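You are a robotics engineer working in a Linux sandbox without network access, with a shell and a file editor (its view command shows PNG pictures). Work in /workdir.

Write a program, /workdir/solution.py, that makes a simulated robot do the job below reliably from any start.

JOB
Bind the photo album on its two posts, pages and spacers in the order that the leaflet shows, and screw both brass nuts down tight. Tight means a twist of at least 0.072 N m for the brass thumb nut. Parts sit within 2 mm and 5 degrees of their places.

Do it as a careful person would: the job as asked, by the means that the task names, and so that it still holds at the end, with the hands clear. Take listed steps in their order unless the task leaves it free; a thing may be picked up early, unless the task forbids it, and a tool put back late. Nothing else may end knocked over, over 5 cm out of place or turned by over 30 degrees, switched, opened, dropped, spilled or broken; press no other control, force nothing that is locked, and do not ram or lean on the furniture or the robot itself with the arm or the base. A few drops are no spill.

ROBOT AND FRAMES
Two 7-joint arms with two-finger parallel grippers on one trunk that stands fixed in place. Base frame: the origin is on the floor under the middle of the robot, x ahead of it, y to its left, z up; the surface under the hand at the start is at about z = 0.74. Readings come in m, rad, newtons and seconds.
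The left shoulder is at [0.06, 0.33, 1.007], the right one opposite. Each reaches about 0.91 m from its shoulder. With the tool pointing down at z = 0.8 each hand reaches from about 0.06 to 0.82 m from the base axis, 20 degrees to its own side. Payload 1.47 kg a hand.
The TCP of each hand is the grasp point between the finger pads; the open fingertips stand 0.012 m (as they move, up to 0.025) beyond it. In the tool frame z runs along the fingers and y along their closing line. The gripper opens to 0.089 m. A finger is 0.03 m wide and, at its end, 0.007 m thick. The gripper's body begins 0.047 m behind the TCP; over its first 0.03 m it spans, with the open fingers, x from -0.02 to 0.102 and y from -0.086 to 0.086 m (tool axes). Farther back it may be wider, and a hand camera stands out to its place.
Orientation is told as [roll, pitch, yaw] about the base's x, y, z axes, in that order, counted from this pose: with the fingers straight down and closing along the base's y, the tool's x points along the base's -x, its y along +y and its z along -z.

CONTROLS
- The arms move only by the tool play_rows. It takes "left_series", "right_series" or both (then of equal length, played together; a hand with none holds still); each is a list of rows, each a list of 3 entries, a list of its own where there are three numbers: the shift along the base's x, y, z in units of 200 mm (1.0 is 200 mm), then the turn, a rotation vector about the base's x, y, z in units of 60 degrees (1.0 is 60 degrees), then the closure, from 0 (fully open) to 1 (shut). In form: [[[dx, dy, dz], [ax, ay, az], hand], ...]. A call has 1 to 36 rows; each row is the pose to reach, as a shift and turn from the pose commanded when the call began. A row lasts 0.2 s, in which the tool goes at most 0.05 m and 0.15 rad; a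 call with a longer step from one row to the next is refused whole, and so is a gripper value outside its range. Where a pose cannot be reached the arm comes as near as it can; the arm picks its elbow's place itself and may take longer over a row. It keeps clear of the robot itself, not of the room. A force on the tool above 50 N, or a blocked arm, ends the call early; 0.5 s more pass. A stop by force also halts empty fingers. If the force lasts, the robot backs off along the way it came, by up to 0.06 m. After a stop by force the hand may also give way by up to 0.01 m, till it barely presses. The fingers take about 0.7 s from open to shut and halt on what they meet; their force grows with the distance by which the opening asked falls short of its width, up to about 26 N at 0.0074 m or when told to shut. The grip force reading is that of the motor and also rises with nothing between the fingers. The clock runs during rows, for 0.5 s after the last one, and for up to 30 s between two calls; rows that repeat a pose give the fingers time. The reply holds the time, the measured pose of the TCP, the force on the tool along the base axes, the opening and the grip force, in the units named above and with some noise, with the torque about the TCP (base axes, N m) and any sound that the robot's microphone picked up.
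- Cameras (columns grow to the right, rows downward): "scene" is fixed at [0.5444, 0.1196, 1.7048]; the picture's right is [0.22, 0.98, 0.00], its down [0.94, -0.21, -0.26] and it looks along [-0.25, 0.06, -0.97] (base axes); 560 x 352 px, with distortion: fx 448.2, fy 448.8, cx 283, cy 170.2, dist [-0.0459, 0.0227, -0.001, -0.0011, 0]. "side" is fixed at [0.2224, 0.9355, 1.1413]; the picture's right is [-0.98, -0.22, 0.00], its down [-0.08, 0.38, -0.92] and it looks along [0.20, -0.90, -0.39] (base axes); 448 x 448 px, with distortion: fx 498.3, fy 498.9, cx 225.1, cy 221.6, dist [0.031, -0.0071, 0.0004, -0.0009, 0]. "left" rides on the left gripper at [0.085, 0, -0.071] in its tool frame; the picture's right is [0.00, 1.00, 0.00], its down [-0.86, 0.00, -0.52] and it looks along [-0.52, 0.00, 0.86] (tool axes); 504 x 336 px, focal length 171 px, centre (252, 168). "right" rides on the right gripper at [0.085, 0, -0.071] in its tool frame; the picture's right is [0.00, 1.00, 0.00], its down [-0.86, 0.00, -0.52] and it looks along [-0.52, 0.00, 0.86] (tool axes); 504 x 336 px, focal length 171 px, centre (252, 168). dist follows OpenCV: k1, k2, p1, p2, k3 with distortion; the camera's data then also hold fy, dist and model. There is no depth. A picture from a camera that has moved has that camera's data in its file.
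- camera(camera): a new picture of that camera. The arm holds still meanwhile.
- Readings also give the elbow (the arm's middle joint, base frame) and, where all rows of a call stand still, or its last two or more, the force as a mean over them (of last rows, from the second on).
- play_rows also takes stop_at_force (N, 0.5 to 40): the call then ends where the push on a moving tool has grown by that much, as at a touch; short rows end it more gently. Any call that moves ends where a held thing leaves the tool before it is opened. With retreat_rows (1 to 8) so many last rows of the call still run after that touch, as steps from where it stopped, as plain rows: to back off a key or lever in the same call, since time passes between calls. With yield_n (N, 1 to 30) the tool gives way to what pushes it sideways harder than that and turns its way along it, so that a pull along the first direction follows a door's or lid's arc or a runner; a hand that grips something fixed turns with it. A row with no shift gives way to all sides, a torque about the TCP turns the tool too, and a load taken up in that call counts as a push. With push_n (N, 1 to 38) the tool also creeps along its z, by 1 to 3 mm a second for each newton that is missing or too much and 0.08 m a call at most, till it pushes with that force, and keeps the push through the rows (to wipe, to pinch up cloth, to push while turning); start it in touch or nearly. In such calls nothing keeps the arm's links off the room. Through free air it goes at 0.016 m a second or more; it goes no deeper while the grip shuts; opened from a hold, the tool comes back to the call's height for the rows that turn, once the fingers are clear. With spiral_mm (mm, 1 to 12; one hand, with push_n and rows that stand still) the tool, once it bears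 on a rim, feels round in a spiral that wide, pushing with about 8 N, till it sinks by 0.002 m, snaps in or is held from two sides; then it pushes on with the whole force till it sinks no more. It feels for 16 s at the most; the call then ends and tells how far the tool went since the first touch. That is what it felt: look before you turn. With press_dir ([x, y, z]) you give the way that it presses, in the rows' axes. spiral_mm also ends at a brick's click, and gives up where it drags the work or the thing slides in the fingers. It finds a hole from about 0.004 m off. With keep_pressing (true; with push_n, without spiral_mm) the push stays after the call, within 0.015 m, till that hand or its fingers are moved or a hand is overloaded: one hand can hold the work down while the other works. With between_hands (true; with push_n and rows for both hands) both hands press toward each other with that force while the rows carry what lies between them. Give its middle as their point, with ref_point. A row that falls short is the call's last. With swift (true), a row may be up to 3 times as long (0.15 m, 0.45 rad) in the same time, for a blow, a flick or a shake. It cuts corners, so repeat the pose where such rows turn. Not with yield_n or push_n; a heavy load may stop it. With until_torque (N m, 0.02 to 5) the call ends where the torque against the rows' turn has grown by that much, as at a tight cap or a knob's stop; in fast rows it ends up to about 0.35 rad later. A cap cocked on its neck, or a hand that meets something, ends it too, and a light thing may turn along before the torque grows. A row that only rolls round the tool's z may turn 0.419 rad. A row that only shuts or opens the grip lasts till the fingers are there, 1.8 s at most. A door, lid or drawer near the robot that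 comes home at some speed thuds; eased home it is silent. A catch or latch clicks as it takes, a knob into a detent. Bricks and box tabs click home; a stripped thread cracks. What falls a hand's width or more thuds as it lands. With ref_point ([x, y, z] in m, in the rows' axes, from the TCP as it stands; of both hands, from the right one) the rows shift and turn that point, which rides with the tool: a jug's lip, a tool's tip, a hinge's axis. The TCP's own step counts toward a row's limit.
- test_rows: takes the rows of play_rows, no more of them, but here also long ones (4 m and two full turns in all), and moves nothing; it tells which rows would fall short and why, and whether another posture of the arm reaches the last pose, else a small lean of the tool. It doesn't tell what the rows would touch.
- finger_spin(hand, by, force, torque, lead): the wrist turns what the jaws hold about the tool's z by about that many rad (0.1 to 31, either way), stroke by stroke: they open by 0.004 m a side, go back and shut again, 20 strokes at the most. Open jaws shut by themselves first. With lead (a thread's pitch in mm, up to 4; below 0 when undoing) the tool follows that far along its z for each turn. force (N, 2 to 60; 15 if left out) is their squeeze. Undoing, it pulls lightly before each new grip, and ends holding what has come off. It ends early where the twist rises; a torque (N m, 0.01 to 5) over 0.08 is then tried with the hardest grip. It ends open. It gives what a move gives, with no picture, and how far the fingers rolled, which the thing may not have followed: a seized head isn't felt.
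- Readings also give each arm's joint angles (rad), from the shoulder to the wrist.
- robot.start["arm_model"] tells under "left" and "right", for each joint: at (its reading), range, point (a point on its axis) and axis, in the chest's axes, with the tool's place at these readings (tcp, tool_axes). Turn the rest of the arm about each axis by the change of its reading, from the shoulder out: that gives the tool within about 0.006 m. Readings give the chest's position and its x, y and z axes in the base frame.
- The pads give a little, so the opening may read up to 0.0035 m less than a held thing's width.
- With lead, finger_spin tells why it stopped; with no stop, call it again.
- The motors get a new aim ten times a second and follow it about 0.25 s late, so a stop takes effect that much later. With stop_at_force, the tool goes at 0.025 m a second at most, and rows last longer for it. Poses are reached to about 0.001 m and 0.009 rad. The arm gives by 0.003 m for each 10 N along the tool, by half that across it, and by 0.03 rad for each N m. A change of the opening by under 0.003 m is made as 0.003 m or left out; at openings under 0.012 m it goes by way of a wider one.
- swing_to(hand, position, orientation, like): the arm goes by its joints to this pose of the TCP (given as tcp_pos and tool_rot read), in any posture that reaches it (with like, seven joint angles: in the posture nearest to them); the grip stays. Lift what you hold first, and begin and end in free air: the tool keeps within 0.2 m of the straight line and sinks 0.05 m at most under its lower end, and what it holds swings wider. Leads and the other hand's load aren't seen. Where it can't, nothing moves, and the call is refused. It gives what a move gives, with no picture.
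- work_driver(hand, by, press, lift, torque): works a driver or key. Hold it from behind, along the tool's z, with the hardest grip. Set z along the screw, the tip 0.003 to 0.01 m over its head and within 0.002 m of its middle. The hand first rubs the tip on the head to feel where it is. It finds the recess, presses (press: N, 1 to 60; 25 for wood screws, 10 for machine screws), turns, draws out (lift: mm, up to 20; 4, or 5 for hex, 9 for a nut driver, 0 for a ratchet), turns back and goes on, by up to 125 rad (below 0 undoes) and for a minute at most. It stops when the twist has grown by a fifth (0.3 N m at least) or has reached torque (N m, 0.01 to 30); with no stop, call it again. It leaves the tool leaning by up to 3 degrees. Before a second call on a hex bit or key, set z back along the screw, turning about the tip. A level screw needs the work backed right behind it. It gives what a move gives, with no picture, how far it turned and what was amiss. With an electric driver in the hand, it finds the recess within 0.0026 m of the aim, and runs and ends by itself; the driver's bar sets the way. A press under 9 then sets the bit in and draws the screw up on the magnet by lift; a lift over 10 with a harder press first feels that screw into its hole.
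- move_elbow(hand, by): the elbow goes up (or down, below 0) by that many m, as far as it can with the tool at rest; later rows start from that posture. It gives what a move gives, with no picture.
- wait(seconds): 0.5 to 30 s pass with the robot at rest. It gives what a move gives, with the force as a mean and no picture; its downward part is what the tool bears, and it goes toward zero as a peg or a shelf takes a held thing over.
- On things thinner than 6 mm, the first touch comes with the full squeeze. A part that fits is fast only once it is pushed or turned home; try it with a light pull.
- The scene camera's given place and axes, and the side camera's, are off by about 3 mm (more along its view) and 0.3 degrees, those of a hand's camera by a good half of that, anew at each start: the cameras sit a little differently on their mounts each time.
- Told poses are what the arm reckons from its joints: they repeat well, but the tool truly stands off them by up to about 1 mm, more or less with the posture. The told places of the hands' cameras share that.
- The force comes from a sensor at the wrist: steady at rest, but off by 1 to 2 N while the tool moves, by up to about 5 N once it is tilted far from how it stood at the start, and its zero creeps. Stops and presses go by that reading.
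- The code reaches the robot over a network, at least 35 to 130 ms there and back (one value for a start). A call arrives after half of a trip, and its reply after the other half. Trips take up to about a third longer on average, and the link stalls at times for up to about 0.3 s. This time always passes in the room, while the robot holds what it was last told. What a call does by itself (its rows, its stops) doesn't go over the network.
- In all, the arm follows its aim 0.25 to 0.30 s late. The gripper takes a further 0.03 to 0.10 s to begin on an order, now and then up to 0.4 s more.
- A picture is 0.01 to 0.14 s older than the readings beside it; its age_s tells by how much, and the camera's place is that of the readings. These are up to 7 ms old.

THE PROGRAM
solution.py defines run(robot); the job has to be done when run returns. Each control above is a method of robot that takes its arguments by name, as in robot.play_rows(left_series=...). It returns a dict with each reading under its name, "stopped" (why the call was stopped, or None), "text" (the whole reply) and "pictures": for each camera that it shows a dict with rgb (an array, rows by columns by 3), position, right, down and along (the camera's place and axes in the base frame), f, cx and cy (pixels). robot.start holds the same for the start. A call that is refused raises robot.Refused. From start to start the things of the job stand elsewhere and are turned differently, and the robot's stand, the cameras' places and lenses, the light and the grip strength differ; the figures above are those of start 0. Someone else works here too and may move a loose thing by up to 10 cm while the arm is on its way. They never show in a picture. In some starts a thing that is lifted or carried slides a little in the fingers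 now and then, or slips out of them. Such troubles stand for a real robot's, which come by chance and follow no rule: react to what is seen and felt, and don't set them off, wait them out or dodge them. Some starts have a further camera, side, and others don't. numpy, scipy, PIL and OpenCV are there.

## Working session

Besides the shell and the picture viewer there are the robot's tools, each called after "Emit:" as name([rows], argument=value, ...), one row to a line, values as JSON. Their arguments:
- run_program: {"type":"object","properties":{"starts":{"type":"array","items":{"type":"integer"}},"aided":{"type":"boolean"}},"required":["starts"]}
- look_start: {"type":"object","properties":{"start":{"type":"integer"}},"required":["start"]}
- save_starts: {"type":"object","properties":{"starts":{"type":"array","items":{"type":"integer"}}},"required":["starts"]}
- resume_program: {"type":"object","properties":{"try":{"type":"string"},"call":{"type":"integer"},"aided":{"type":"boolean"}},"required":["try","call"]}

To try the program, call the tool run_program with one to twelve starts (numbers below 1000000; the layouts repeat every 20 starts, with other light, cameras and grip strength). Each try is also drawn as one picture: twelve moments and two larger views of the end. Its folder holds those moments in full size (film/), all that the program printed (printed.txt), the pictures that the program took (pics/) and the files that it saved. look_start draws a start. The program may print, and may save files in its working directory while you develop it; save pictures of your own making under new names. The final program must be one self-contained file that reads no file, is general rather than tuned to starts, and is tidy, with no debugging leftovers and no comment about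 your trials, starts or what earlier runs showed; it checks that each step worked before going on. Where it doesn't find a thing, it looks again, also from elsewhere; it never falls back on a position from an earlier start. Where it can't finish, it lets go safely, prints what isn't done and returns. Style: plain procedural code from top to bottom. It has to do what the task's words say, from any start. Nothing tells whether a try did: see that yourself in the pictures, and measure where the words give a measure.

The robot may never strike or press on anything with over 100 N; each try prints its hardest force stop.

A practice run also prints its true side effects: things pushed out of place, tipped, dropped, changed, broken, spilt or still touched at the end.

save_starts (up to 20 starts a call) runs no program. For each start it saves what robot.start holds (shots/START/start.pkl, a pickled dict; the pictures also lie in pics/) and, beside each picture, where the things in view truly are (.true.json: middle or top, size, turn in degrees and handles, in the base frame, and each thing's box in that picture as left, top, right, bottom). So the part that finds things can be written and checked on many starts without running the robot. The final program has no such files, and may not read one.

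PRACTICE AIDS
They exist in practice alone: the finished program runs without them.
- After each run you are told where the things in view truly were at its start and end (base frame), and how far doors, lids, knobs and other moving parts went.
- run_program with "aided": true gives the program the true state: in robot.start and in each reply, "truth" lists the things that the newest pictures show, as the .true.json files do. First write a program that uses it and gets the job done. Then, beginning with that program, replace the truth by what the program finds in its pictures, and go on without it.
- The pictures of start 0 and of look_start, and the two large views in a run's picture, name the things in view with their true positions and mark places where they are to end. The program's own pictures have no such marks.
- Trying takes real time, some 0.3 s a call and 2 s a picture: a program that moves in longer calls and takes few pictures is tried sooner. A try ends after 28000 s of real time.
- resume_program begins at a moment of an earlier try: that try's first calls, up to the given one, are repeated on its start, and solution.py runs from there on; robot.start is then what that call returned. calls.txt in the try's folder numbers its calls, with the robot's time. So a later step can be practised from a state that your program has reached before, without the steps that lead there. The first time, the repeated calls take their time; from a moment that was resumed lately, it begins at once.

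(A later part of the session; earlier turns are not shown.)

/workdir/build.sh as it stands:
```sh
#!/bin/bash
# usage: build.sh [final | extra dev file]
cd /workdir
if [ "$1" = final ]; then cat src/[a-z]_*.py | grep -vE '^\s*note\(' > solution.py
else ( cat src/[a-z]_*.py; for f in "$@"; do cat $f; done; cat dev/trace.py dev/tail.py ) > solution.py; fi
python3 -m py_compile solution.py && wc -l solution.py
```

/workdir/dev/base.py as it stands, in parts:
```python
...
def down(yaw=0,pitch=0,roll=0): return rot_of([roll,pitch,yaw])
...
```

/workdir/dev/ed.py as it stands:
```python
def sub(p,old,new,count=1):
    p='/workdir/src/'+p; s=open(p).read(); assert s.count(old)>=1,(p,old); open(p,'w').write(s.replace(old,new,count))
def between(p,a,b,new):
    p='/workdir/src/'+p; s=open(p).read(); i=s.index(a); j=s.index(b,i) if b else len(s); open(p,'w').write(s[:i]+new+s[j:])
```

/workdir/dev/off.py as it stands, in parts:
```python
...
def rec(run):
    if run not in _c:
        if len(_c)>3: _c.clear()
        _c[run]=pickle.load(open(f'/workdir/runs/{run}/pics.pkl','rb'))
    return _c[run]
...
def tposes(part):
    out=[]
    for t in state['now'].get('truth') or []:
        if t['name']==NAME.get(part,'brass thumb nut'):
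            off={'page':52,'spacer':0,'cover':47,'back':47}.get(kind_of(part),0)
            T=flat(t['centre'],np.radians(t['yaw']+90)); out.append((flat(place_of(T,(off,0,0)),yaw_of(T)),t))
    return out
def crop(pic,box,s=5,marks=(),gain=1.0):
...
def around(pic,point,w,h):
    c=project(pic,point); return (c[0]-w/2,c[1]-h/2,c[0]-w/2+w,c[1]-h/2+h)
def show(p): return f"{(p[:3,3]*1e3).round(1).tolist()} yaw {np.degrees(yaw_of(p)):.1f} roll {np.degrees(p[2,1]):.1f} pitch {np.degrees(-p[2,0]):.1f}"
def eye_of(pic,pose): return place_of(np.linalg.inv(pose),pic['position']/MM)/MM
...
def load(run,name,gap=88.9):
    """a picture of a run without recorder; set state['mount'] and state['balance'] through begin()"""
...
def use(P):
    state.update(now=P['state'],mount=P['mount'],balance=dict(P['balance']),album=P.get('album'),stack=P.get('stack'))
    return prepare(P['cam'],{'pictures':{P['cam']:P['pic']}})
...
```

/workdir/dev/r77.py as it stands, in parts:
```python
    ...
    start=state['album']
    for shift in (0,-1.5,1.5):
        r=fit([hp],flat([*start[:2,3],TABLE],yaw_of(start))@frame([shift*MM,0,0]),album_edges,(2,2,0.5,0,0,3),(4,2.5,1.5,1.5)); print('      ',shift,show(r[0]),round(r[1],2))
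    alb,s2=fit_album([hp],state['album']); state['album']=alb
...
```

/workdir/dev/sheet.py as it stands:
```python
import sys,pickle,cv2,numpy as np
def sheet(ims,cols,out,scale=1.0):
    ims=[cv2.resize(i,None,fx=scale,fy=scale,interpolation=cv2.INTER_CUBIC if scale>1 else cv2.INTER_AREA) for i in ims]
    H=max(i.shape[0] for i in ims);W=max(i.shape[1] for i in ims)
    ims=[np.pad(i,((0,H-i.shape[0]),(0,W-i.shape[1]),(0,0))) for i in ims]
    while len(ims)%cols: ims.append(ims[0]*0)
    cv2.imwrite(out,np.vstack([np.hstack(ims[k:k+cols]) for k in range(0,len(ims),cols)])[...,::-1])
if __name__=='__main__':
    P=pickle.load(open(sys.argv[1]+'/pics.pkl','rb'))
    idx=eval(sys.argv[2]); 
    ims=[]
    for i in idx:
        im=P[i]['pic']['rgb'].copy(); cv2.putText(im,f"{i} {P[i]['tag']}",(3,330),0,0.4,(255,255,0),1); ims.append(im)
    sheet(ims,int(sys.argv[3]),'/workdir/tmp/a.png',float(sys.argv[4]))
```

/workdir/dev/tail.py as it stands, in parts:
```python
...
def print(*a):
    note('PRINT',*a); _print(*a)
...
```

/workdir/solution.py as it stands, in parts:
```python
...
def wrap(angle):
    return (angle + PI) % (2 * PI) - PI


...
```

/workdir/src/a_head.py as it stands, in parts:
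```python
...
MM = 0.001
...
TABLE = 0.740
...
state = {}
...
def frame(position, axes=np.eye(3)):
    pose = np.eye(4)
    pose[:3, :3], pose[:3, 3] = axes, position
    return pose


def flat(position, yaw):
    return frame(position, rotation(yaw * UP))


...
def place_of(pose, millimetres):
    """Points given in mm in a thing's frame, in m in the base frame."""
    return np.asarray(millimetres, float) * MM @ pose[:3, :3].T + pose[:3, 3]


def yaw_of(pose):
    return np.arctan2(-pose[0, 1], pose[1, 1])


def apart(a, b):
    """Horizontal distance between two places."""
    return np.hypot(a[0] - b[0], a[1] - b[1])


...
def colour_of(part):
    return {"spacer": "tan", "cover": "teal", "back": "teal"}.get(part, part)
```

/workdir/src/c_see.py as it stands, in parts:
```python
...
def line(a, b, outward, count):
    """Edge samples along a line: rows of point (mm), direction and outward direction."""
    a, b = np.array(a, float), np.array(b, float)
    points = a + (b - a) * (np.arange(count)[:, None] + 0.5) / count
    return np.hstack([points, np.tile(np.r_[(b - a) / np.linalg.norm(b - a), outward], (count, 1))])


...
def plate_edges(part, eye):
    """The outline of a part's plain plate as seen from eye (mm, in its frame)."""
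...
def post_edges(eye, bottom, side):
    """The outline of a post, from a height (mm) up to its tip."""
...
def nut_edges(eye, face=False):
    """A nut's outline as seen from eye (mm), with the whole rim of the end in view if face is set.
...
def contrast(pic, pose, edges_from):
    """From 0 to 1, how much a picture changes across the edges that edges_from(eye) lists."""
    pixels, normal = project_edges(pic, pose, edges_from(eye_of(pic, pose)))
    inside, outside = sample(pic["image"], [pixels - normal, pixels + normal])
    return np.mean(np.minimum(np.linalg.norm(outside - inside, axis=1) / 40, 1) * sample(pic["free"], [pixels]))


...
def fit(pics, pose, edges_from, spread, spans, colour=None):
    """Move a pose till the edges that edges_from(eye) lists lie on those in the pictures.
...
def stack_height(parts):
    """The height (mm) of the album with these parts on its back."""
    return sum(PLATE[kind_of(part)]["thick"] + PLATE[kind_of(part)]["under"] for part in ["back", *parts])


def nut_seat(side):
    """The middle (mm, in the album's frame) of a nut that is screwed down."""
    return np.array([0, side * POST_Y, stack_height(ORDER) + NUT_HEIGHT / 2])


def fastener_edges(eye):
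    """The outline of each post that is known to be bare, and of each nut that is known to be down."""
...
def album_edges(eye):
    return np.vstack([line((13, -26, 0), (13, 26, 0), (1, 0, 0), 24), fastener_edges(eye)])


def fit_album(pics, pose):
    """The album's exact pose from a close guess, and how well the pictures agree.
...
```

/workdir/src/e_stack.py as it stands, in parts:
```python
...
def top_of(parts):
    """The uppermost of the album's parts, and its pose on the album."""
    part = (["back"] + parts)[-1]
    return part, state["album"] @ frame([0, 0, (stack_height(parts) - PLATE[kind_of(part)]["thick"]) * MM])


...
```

```bash
cd /workdir && cat > dev/alb4.py <<'E'
exec(open('/workdir/dev/off.py').read())
def old(pics,pose):
    start=flat([*pose[:2,3],TABLE],yaw_of(pose))
    return max((fit(pics,start@frame([s*MM,0,0]),album_edges,(2,2,0.5,0,0,3),(4,2.5,1.5,1.5)) for s in (0,-1.5,1.5)),key=lambda r:r[1])
n=0;sh=[]
for run in sys.argv[1:]:
    R=rec(run); 
    for i,P in enumerate(R):
        t=P['tag']
        if P['album'] is None: continue
        if 'put_on_post' in t: idx=[i]
        elif 'measure_album' in t and i+1<len(R) and 'measure_album' in R[i+1]['tag'] and 'measure_album' not in R[i-1]['tag']: idx=[i,i+1]
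        else: continue
        pics=[use(R[k]) for k in idx]
        if len(P['stack'])<8: opts=[{1:'bare',-1:'bare'}]
        elif 'put_on_post' in t: opts=[{1:'bare',-1:'bare'},{1:'capped',-1:'bare'}]
        elif 'tighten' in t: opts=[{1:'capped',-1:'capped'}]
        else: opts=[{1:'unknown',-1:'bare'},{1:'capped',-1:'unknown'}]
        res=[]
        for o in opts:
            state['posts']=o; pose=P['album']
            if len(idx)>1:
                part,top=top_of(state['stack'])
                pose,_=fit(pics,top,lambda eye:plate_edges(part,eye),(4,4,0,0,0,6),(12,8,5,3),colour_of(part))
            res.append((old(pics,pose),fit_album(pics,pose),o))
        a,b,o=max(res,key=lambda r:r[0][1]); n+=1; sh.append((a[1],b[1]))
        d=apart(a[0][:3,3],b[0][:3,3])/MM
        if d>0.5 or b[1]<0.6: print(run,i,t[:50],len(P['stack']),o,f'diff {d:.2f} old {a[1]:.2f} new {b[1]:.2f}')
print(n,np.percentile(sh,[0,5,50],axis=0).T)
E
(OMP_NUM_THREADS=1 python3 dev/alb4.py $(cd runs; ls -d 033_* 042_*) > tmp/o1 2>&1 &  OMP_NUM_THREADS=1 python3 dev/alb4.py $(cd runs; ls -d 032_* 041_* 034_*) > tmp/o2 2>&1; wait); cat tmp/o1 tmp/o2
```

```text
033_start11 89 366 look<put_on_post<add_nut 8 {1: 'bare', -1: 'bare'} diff 1.45 old 0.74 new 0.70
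033_start15 6 27 look<look_at_album<measure_album<refind_album<p 0 {1: 'bare', -1: 'bare'} diff 3.30 old 0.26 new 0.27
94 [[0.26 0.74 0.82]
 [0.27 0.74 0.83]]
034_start20 69 240 look<look_at_album<measure_album<refind_album< 1 {1: 'bare', -1: 'bare'} diff 0.62 old 0.76 new 0.78
034_start27 91 327 look<look_at_album<measure_album<refind_album< 4 {1: 'bare', -1: 'bare'} diff 0.69 old 0.69 new 0.65
133 [[0.67 0.72 0.83]
 [0.65 0.72 0.84]]
```

```bash
cd /workdir && cat > dev/alb5.py <<'E'
exec(open('/workdir/dev/off.py').read())
ims=[]
for run,i in (('033_start11',89),):
    P=rec(run)[i]; p=use(P); state['posts']={1:'bare',-1:'bare'}
    start=flat([*P['album'][:2,3],TABLE],yaw_of(P['album']))
    for s in (0,-1.5,1.5,-3,3):
        r=fit([p],start@frame([s*MM,0,0]),album_edges,(2,2,0.5,0,0,3),(4,2.5,1.5,1.5))
        print(s,show(r[0]),round(r[1],2),round(contrast(p,r[0],fastener_edges),2),round(contrast(p,r[0],album_edges),2))
        ims.append(crop(p,around(p,place_of(start,(2,0,20)),100,54),6,[(place_of(r[0],album_edges(eye_of(p,r[0]))[:,:3]),(255,0,0))],1.3))
    print(show(start),[show(t[0]) for t in tposes('back')])
sheet(ims,2,'tmp/a.png')
E
python3 dev/alb5.py
```

```text
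0 [453.4, 189.9, 740.1] yaw -20.0 roll -0.0 pitch 0.0 0.73 0.8 0.87
-1.5 [453.4, 189.9, 740.1] yaw -20.0 roll -0.0 pitch 0.0 0.73 0.79 0.87
1.5 [453.4, 189.9, 740.1] yaw -20.0 roll -0.0 pitch 0.0 0.74 0.8 0.88
-3 [453.4, 189.9, 740.1] yaw -20.0 roll -0.0 pitch 0.0 0.73 0.79 0.87
3 [454.9, 189.8, 740.0] yaw -16.5 roll -0.0 pitch 0.0 0.7 0.95 0.77
[454.1, 189.0, 740.0] yaw -20.5 roll 0.0 pitch -0.0 ['[454.2, 188.9, 760.0] yaw -20.0 roll 0.0 pitch -0.0']
```

View /workdir/tmp/a.png

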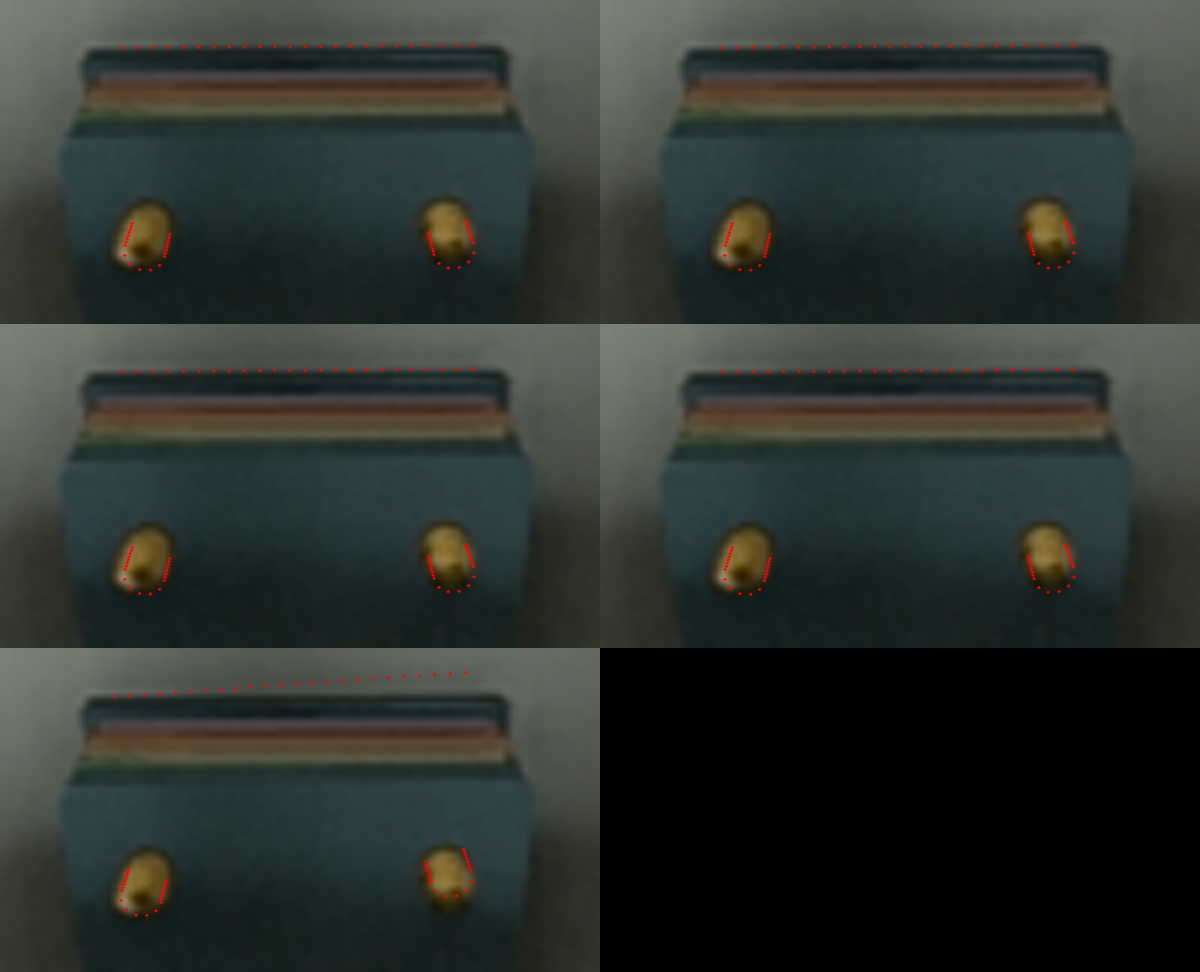

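```bash
cd /workdir && python3 - <<'E'
import pickle,numpy as np
np.set_printoptions(precision=2,suppress=True,linewidth=200)
D=pickle.load(open('tmp/alb1.pkl','rb'))+pickle.load(open('tmp/alb2.pkl','rb'))
def con(c,cap,s=slice(None)): return (np.minimum(c['v'][s]/cap,1)*c['free'][s]).mean()
ref=lambda c:c['share']*con(c,40,slice(24,None))
for name,s in {'share':lambda c:c['share'],'posts':ref,'all':lambda c:c['share']*con(c,40),'all2':lambda c:c['share']*con(c,40)**2,'both':lambda c:ref(c)*con(c,40,slice(0,24))}.items():
    m=[]
    for d in D:
        b=max(d['c'],key=ref)
        if ref(b)<0.3: continue
        near=[c for c in d['c'] if np.linalg.norm((c['off']-b['off'])[:2])<0.6]; far=[c for c in d['c'] if np.linalg.norm((c['off']-b['off'])[:2])>1.0]
        if far: m.append(max(map(s,near))/max(map(s,far)))
    print(name,len(m),np.sort(m)[:12],np.median(m).round(2))
E
sed -i "s/print('      ',shift,show(r\[0\]),round(r\[1\],2))/print('      ',shift,show(r[0]),round(r[1],2),round(contrast(hp,r[0],fastener_edges),2),round(contrast(hp,r[0],album_edges),2))/; s/for shift in (0,-1.5,1.5):/for shift in (0,-1.5,-3,-4.5):/" dev/r77.py; python3 dev/r77.py | grep -v believed | head -16
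```

```text
share 240 [0.92 0.94 0.96 0.96 0.98 1.   1.   1.   1.   1.02 1.02 1.02] 1.29
posts 240 [1.05 1.15 1.18 1.2  1.24 1.31 1.32 1.34 1.34 1.36 1.39 1.42] 2.01
all 240 [1.07 1.19 1.23 1.28 1.29 1.35 1.35 1.38 1.38 1.42 1.44 1.45] 1.86
all2 240 [1.08 1.36 1.65 1.68 1.7  1.7  1.72 1.74 1.75 1.77 1.8  1.82] 2.59
both 240 [1.09 1.37 1.58 1.58 1.61 1.64 1.64 1.73 1.74 1.74 1.76 1.77] 2.58
prior [357.9, 44.9, 740.0] yaw -20.2 roll 0.0 pitch -0.0
       0 [359.2, 44.3, 739.9] yaw -19.4 roll 0.0 pitch 0.0 0.73 0.93 0.95
       -1.5 [355.3, 46.8, 739.9] yaw -20.4 roll 0.0 pitch 0.0 0.76 0.57 0.73
       -3 [354.6, 47.5, 740.0] yaw -17.9 roll 0.0 pitch 0.0 0.55 0.43 0.64
       -4.5 [354.5, 47.5, 740.0] yaw -18.0 roll 0.0 pitch 0.0 0.53 0.42 0.63
310 | album [359.3, 44.3, 739.9] yaw -19.4 roll 0.0 pitch 0.0 0.73
       0 [359.5, 44.1, 739.9] yaw -20.2 roll 0.0 pitch 0.0 0.73 0.98 0.99
       -1.5 [359.5, 44.1, 739.9] yaw -20.2 roll 0.0 pitch 0.0 0.73 0.98 0.99
       -3 [354.6, 45.9, 740.0] yaw -18.4 roll -0.0 pitch 0.0 0.53 0.35 0.58
       -4.5 [354.5, 45.9, 740.0] yaw -18.4 roll 0.0 pitch 0.0 0.55 0.35 0.59
322 | album [359.5, 44.1, 739.9] yaw -20.2 roll 0.0 pitch 0.0 0.73
       0 [359.5, 44.3, 739.9] yaw -19.9 roll -0.0 pitch 0.0 0.73 0.95 0.97
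       -1.5 [359.5, 44.4, 739.9] yaw -19.9 roll -0.0 pitch 0.0 0.73 0.95 0.97
       -3 [354.8, 44.0, 740.0] yaw -20.2 roll 0.0 pitch 0.0 0.52 0.52 0.64
       -4.5 [354.4, 44.6, 740.0] yaw -17.8 roll 0.0 pitch 0.0 0.61 0.44 0.63
335 | album [359.5, 44.1, 740.0] yaw -20.0 roll 0.0 pitch 0.0 0.77
```

```bash
cd /workdir && python3 - <<'E'
import sys; sys.path.insert(0,'dev')
from ed import *
between('c_see.py','def fastener_edges(eye):',None,'''def album_edges(eye):
    """The back's end, each post that is known to be bare, and each nut that is known to be down."""
    edges = [line((13, -26, 0), (13, 26, 0), (1, 0, 0), 24)]
    for side, post in state["posts"].items():
        if post == "capped":
            edges.append(nut_edges(eye - nut_seat(side), True) + np.r_[nut_seat(side), np.zeros(6)])
        elif post == "bare":
            edges.append(post_edges(eye, stack_height(state["stack"]) + 1, side))
    return np.vstack(edges)


def fit_album(pics, pose):
    """The album's exact pose from a close guess, and how well the pictures agree.

    The pages' ends can be mistaken for the back's, so a fit also has to lie on strong edges throughout.
    """
    start = flat([pose[0, 3], pose[1, 3], TABLE], yaw_of(pose))
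    fits = [fit(pics, start @ frame([shift * MM, 0, 0]), album_edges, (2, 2, 0.5, 0, 0, 3), (4, 2.5, 1.5, 1.5))
            for shift in (0, -1.5, 1.5, -3, 3)]
    return max(fits, key=lambda result: result[1] * sum(contrast(pic, result[0], album_edges) for pic in pics) ** 2)


''')
E
./build.sh final && diff dev/final_v2.py solution.py | tail -22; awk 'length>120' solution.py; sed -i 's/,round(contrast(hp,r\[0\],fastener_edges),2)//' dev/r77.py; python3 dev/r77.py | grep -E "album"
(OMP_NUM_THREADS=1 python3 dev/alb4.py $(cd runs; ls -d 033_* 042_*) > tmp/o1 2>&1 &  OMP_NUM_THREADS=1 python3 dev/alb4.py $(cd runs; ls -d 032_* 041_* 034_*) > tmp/o2 2>&1; wait); cat tmp/o1 tmp/o2
```

```text
1624 solution.py
634c651
<             edges = edges_from(place_of(np.linalg.inv(moved(change)), pic["position"] / MM) / MM)
---
>             edges = edges_from(eye_of(pic, moved(change)))
729c746,749
<     """The album's exact pose from a close guess, and how well the pictures agree."""
---
>     """The album's exact pose from a close guess, and how well the pictures agree.
> 
>     The pages' ends can be mistaken for the back's, so a fit also has to lie on strong edges throughout.
>     """
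731,732c751,753
<     return max((fit(pics, start @ frame([shift * MM, 0, 0]), album_edges, (2, 2, 0.5, 0, 0, 3), (4, 2.5, 1.5, 1.5))
<                 for shift in (0, -1.5, 1.5)), key=lambda result: result[1])
---
>     fits = [fit(pics, start @ frame([shift * MM, 0, 0]), album_edges, (2, 2, 0.5, 0, 0, 3), (4, 2.5, 1.5, 1.5))
>             for shift in (0, -1.5, 1.5, -3, 3)]
>     return max(fits, key=lambda result: result[1] * sum(contrast(pic, result[0], album_edges) for pic in pics) ** 2)
1271c1292
<         move(hand, next(view for view in views if abs(wrist_angle(hand, view)) < 2.9))
---
>         move(hand, min(views, key=lambda view: max(abs(wrist_angle(hand, view)), 2.9)))
310 | album [359.3, 44.3, 739.9] yaw -19.4 roll 0.0 pitch 0.0 0.73
322 | album [359.5, 44.1, 739.9] yaw -20.2 roll 0.0 pitch 0.0 0.73
335 | album [359.5, 44.1, 740.0] yaw -20.0 roll 0.0 pitch 0.0 0.77
348 | album [359.7, 44.3, 739.9] yaw -20.6 roll 0.0 pitch 0.0 0.8
361 | album [359.7, 44.4, 739.9] yaw -20.3 roll 0.0 pitch 0.0 0.76
374 | album [360.1, 44.2, 739.9] yaw -19.9 roll 0.0 pitch 0.0 0.7
033_start15 6 27 look<look_at_album<measure_album<refind_album<p 0 {1: 'bare', -1: 'bare'} diff 3.30 old 0.26 new 0.27
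042_start50 121 530 look<look_along<measure_album<refind_album<nut 8 {1: 'capped', -1: 'unknown'} diff 1.91 old 0.77 new 0.75
94 [[0.26 0.74 0.82]
 [0.27 0.74 0.83]]
034_start27 91 327 look<look_at_album<measure_album<refind_album< 4 {1: 'bare', -1: 'bare'} diff 0.69 old 0.69 new 0.65
133 [[0.67 0.72 0.83]
 [0.65 0.72 0.84]]
```

```bash
cd /workdir && cat > dev/alb5.py <<'E'
exec(open('/workdir/dev/off.py').read())
ims=[]
R=rec('042_start50'); pics=[use(R[k]) for k in (121,122)]; state['posts']={1:'capped',-1:'unknown'}
part,top=top_of(state['stack'])
pose,_=fit(pics,top,lambda eye:plate_edges(part,eye),(4,4,0,0,0,6),(12,8,5,3),colour_of(part))
start=flat([*pose[:2,3],TABLE],yaw_of(pose))
for s in (0,-1.5,1.5,-3,3):
    r=fit(pics,start@frame([s*MM,0,0]),album_edges,(2,2,0.5,0,0,3),(4,2.5,1.5,1.5))
    print(s,show(r[0]),round(r[1],2),[round(contrast(p,r[0],album_edges),2) for p in pics])
    for p in pics: ims.append(crop(p,around(p,place_of(start,(2,0,20)),100,54),4,[(place_of(r[0],album_edges(eye_of(p,r[0]))[:,:3]),(255,0,0))],1.3))
print(show(start),[show(t[0]) for t in tposes('back')])
sheet(ims,4,'tmp/a.png')
E
python3 dev/alb5.py
```

```text
0 [433.9, 95.6, 740.0] yaw -16.1 roll -0.0 pitch -0.0 0.77 [np.float32(0.72), np.float32(0.97)]
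-1.5 [432.1, 96.1, 739.9] yaw -21.4 roll -0.0 pitch 0.0 0.75 [np.float32(0.8), np.float32(0.93)]
1.5 [433.9, 95.6, 740.0] yaw -16.1 roll -0.0 pitch -0.0 0.76 [np.float32(0.72), np.float32(0.97)]
-3 [430.0, 98.6, 739.9] yaw -16.2 roll -0.0 pitch 0.0 0.49 [np.float32(0.78), np.float32(0.65)]
3 [434.0, 95.7, 740.0] yaw -16.1 roll 0.0 pitch -0.0 0.74 [np.float32(0.72), np.float32(0.97)]
[432.8, 95.9, 740.0] yaw -17.0 roll 0.0 pitch -0.0 ['[435.2, 95.0, 760.0] yaw -16.0 roll 0.0 pitch -0.0']
```

View /workdir/tmp/a.png

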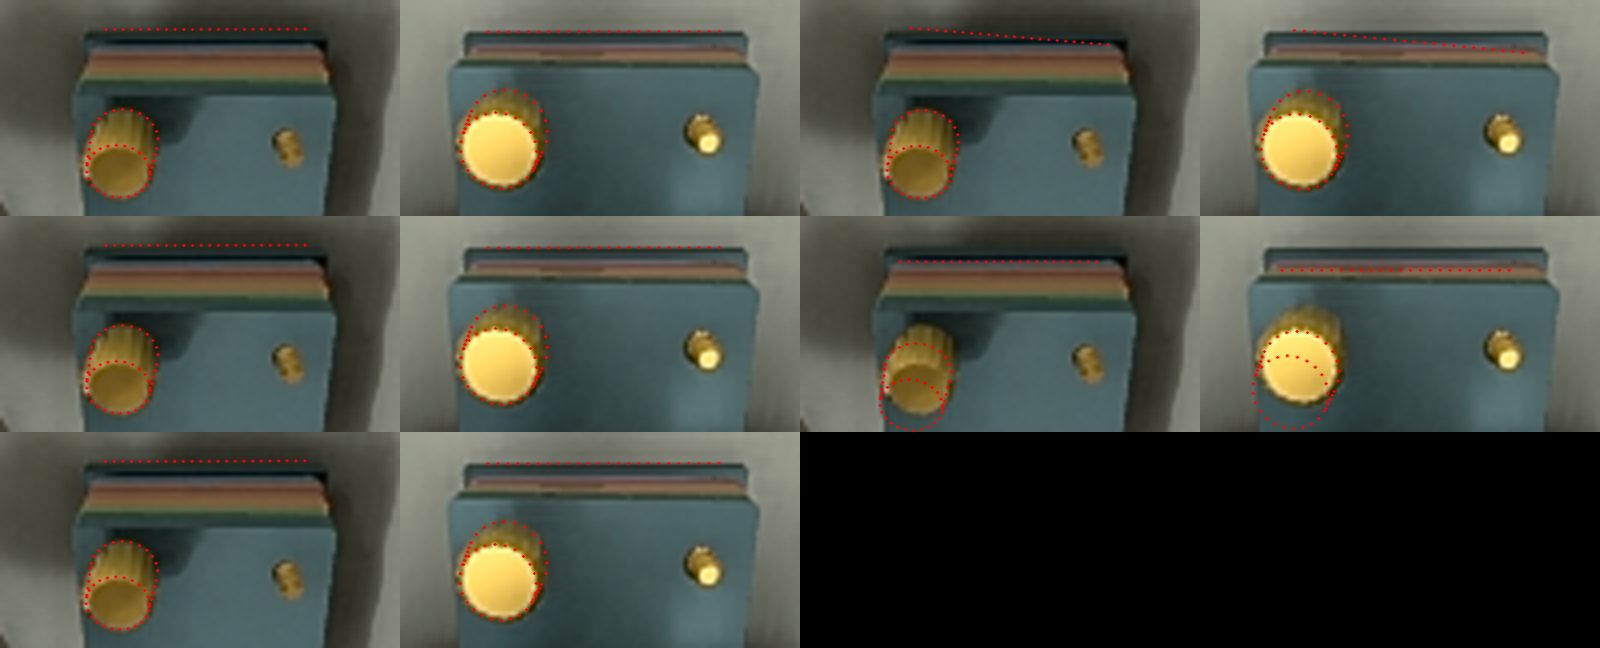

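```bash
cd /workdir && python3 - <<'E'
import sys; sys.path.insert(0,'dev')
from ed import *
between('c_see.py','def fit_album(pics, pose):',None,'''def fit_album(pics, pose):
    """The album's exact pose from a close guess, and how well the pictures agree.

    The pages' ends can be mistaken for the back's, so the best fit also lies on strong edges and has turned little.
    """
    def merit(result):
        strength = np.mean([contrast(pic, result[0], album_edges) for pic in pics])
        return result[1] * strength ** 2 - 2 * abs(wrap(yaw_of(result[0]) - yaw_of(pose)))

    start = flat([pose[0, 3], pose[1, 3], TABLE], yaw_of(pose))
    return max((fit(pics, start @ frame([shift * MM, 0, 0]), album_edges, (2, 2, 0.5, 0, 0, 3), (4, 2.5, 1.5, 1.5))
                for shift in (0, -1.5, 1.5, -3, 3)), key=merit)


''')
E
./build.sh final; awk 'length>120' solution.py; python3 dev/r77.py | grep -E "album"
(OMP_NUM_THREADS=1 python3 dev/alb4.py $(cd runs; ls -d 033_* 042_* 036_* 037_*) > tmp/o1 2>&1 &  OMP_NUM_THREADS=1 python3 dev/alb4.py $(cd runs; ls -d 032_* 041_* 034_* 039_* 040_*) > tmp/o2 2>&1; wait); cat tmp/o1 tmp/o2
python3 - <<'E'
import pickle,numpy as np
np.set_printoptions(precision=2,suppress=True,linewidth=200)
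D=pickle.load(open('tmp/alb1.pkl','rb'))+pickle.load(open('tmp/alb2.pkl','rb'))
def con(c): return (np.minimum(c['v']/40,1)*c['free']).mean()
ref=lambda c:c['share']*con(c)**2
for k in (0,1,2):
    s=lambda c:ref(c)-k*abs(np.radians(c['off'][2])); m=[]
    for d in D:
        b=max(d['c'],key=ref)
        if b['share']<0.5: continue
        near=[c for c in d['c'] if np.linalg.norm((c['off']-b['off'])[:2])<0.6]; far=[c for c in d['c'] if np.linalg.norm((c['off']-b['off'])[:2])>1.0]
        if far: m.append(max(map(s,near))-max(map(s,far)))
    print(k,np.sort(m)[:10],np.median(m))
E
```

```text
1627 solution.py
310 | album [359.3, 44.3, 739.9] yaw -19.4 roll 0.0 pitch 0.0 0.73
322 | album [359.5, 44.1, 739.9] yaw -20.2 roll 0.0 pitch 0.0 0.73
335 | album [359.5, 44.1, 740.0] yaw -20.0 roll 0.0 pitch 0.0 0.77
348 | album [359.7, 44.3, 739.9] yaw -20.6 roll 0.0 pitch 0.0 0.8
361 | album [359.7, 44.4, 739.9] yaw -20.3 roll 0.0 pitch 0.0 0.76
374 | album [360.1, 44.2, 739.9] yaw -20.0 roll 0.0 pitch 0.0 0.7
033_start15 6 27 look<look_at_album<measure_album<refind_album<p 0 {1: 'bare', -1: 'bare'} diff 3.78 old 0.26 new 0.23
102 [[0.26 0.74 0.83]
 [0.23 0.74 0.83]]
034_start27 91 327 look<look_at_album<measure_album<refind_album< 4 {1: 'bare', -1: 'bare'} diff 0.69 old 0.69 new 0.65
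039_start24 5 24 look<look_along<measure_album<refind_album<plac 0 {1: 'bare', -1: 'bare'} diff 0.87 old 0.10 new 0.09
146 [[0.1  0.72 0.84]
 [0.09 0.72 0.84]]
0 [0.06 0.17 0.23 0.24 0.24 0.25 0.25 0.26 0.28 0.28] 0.45889920831629727
1 [0.07 0.23 0.24 0.25 0.27 0.28 0.28 0.29 0.29 0.32] 0.47373766950102564
2 [0.08 0.24 0.24 0.27 0.28 0.29 0.29 0.31 0.32 0.33] 0.48245954432507454
```

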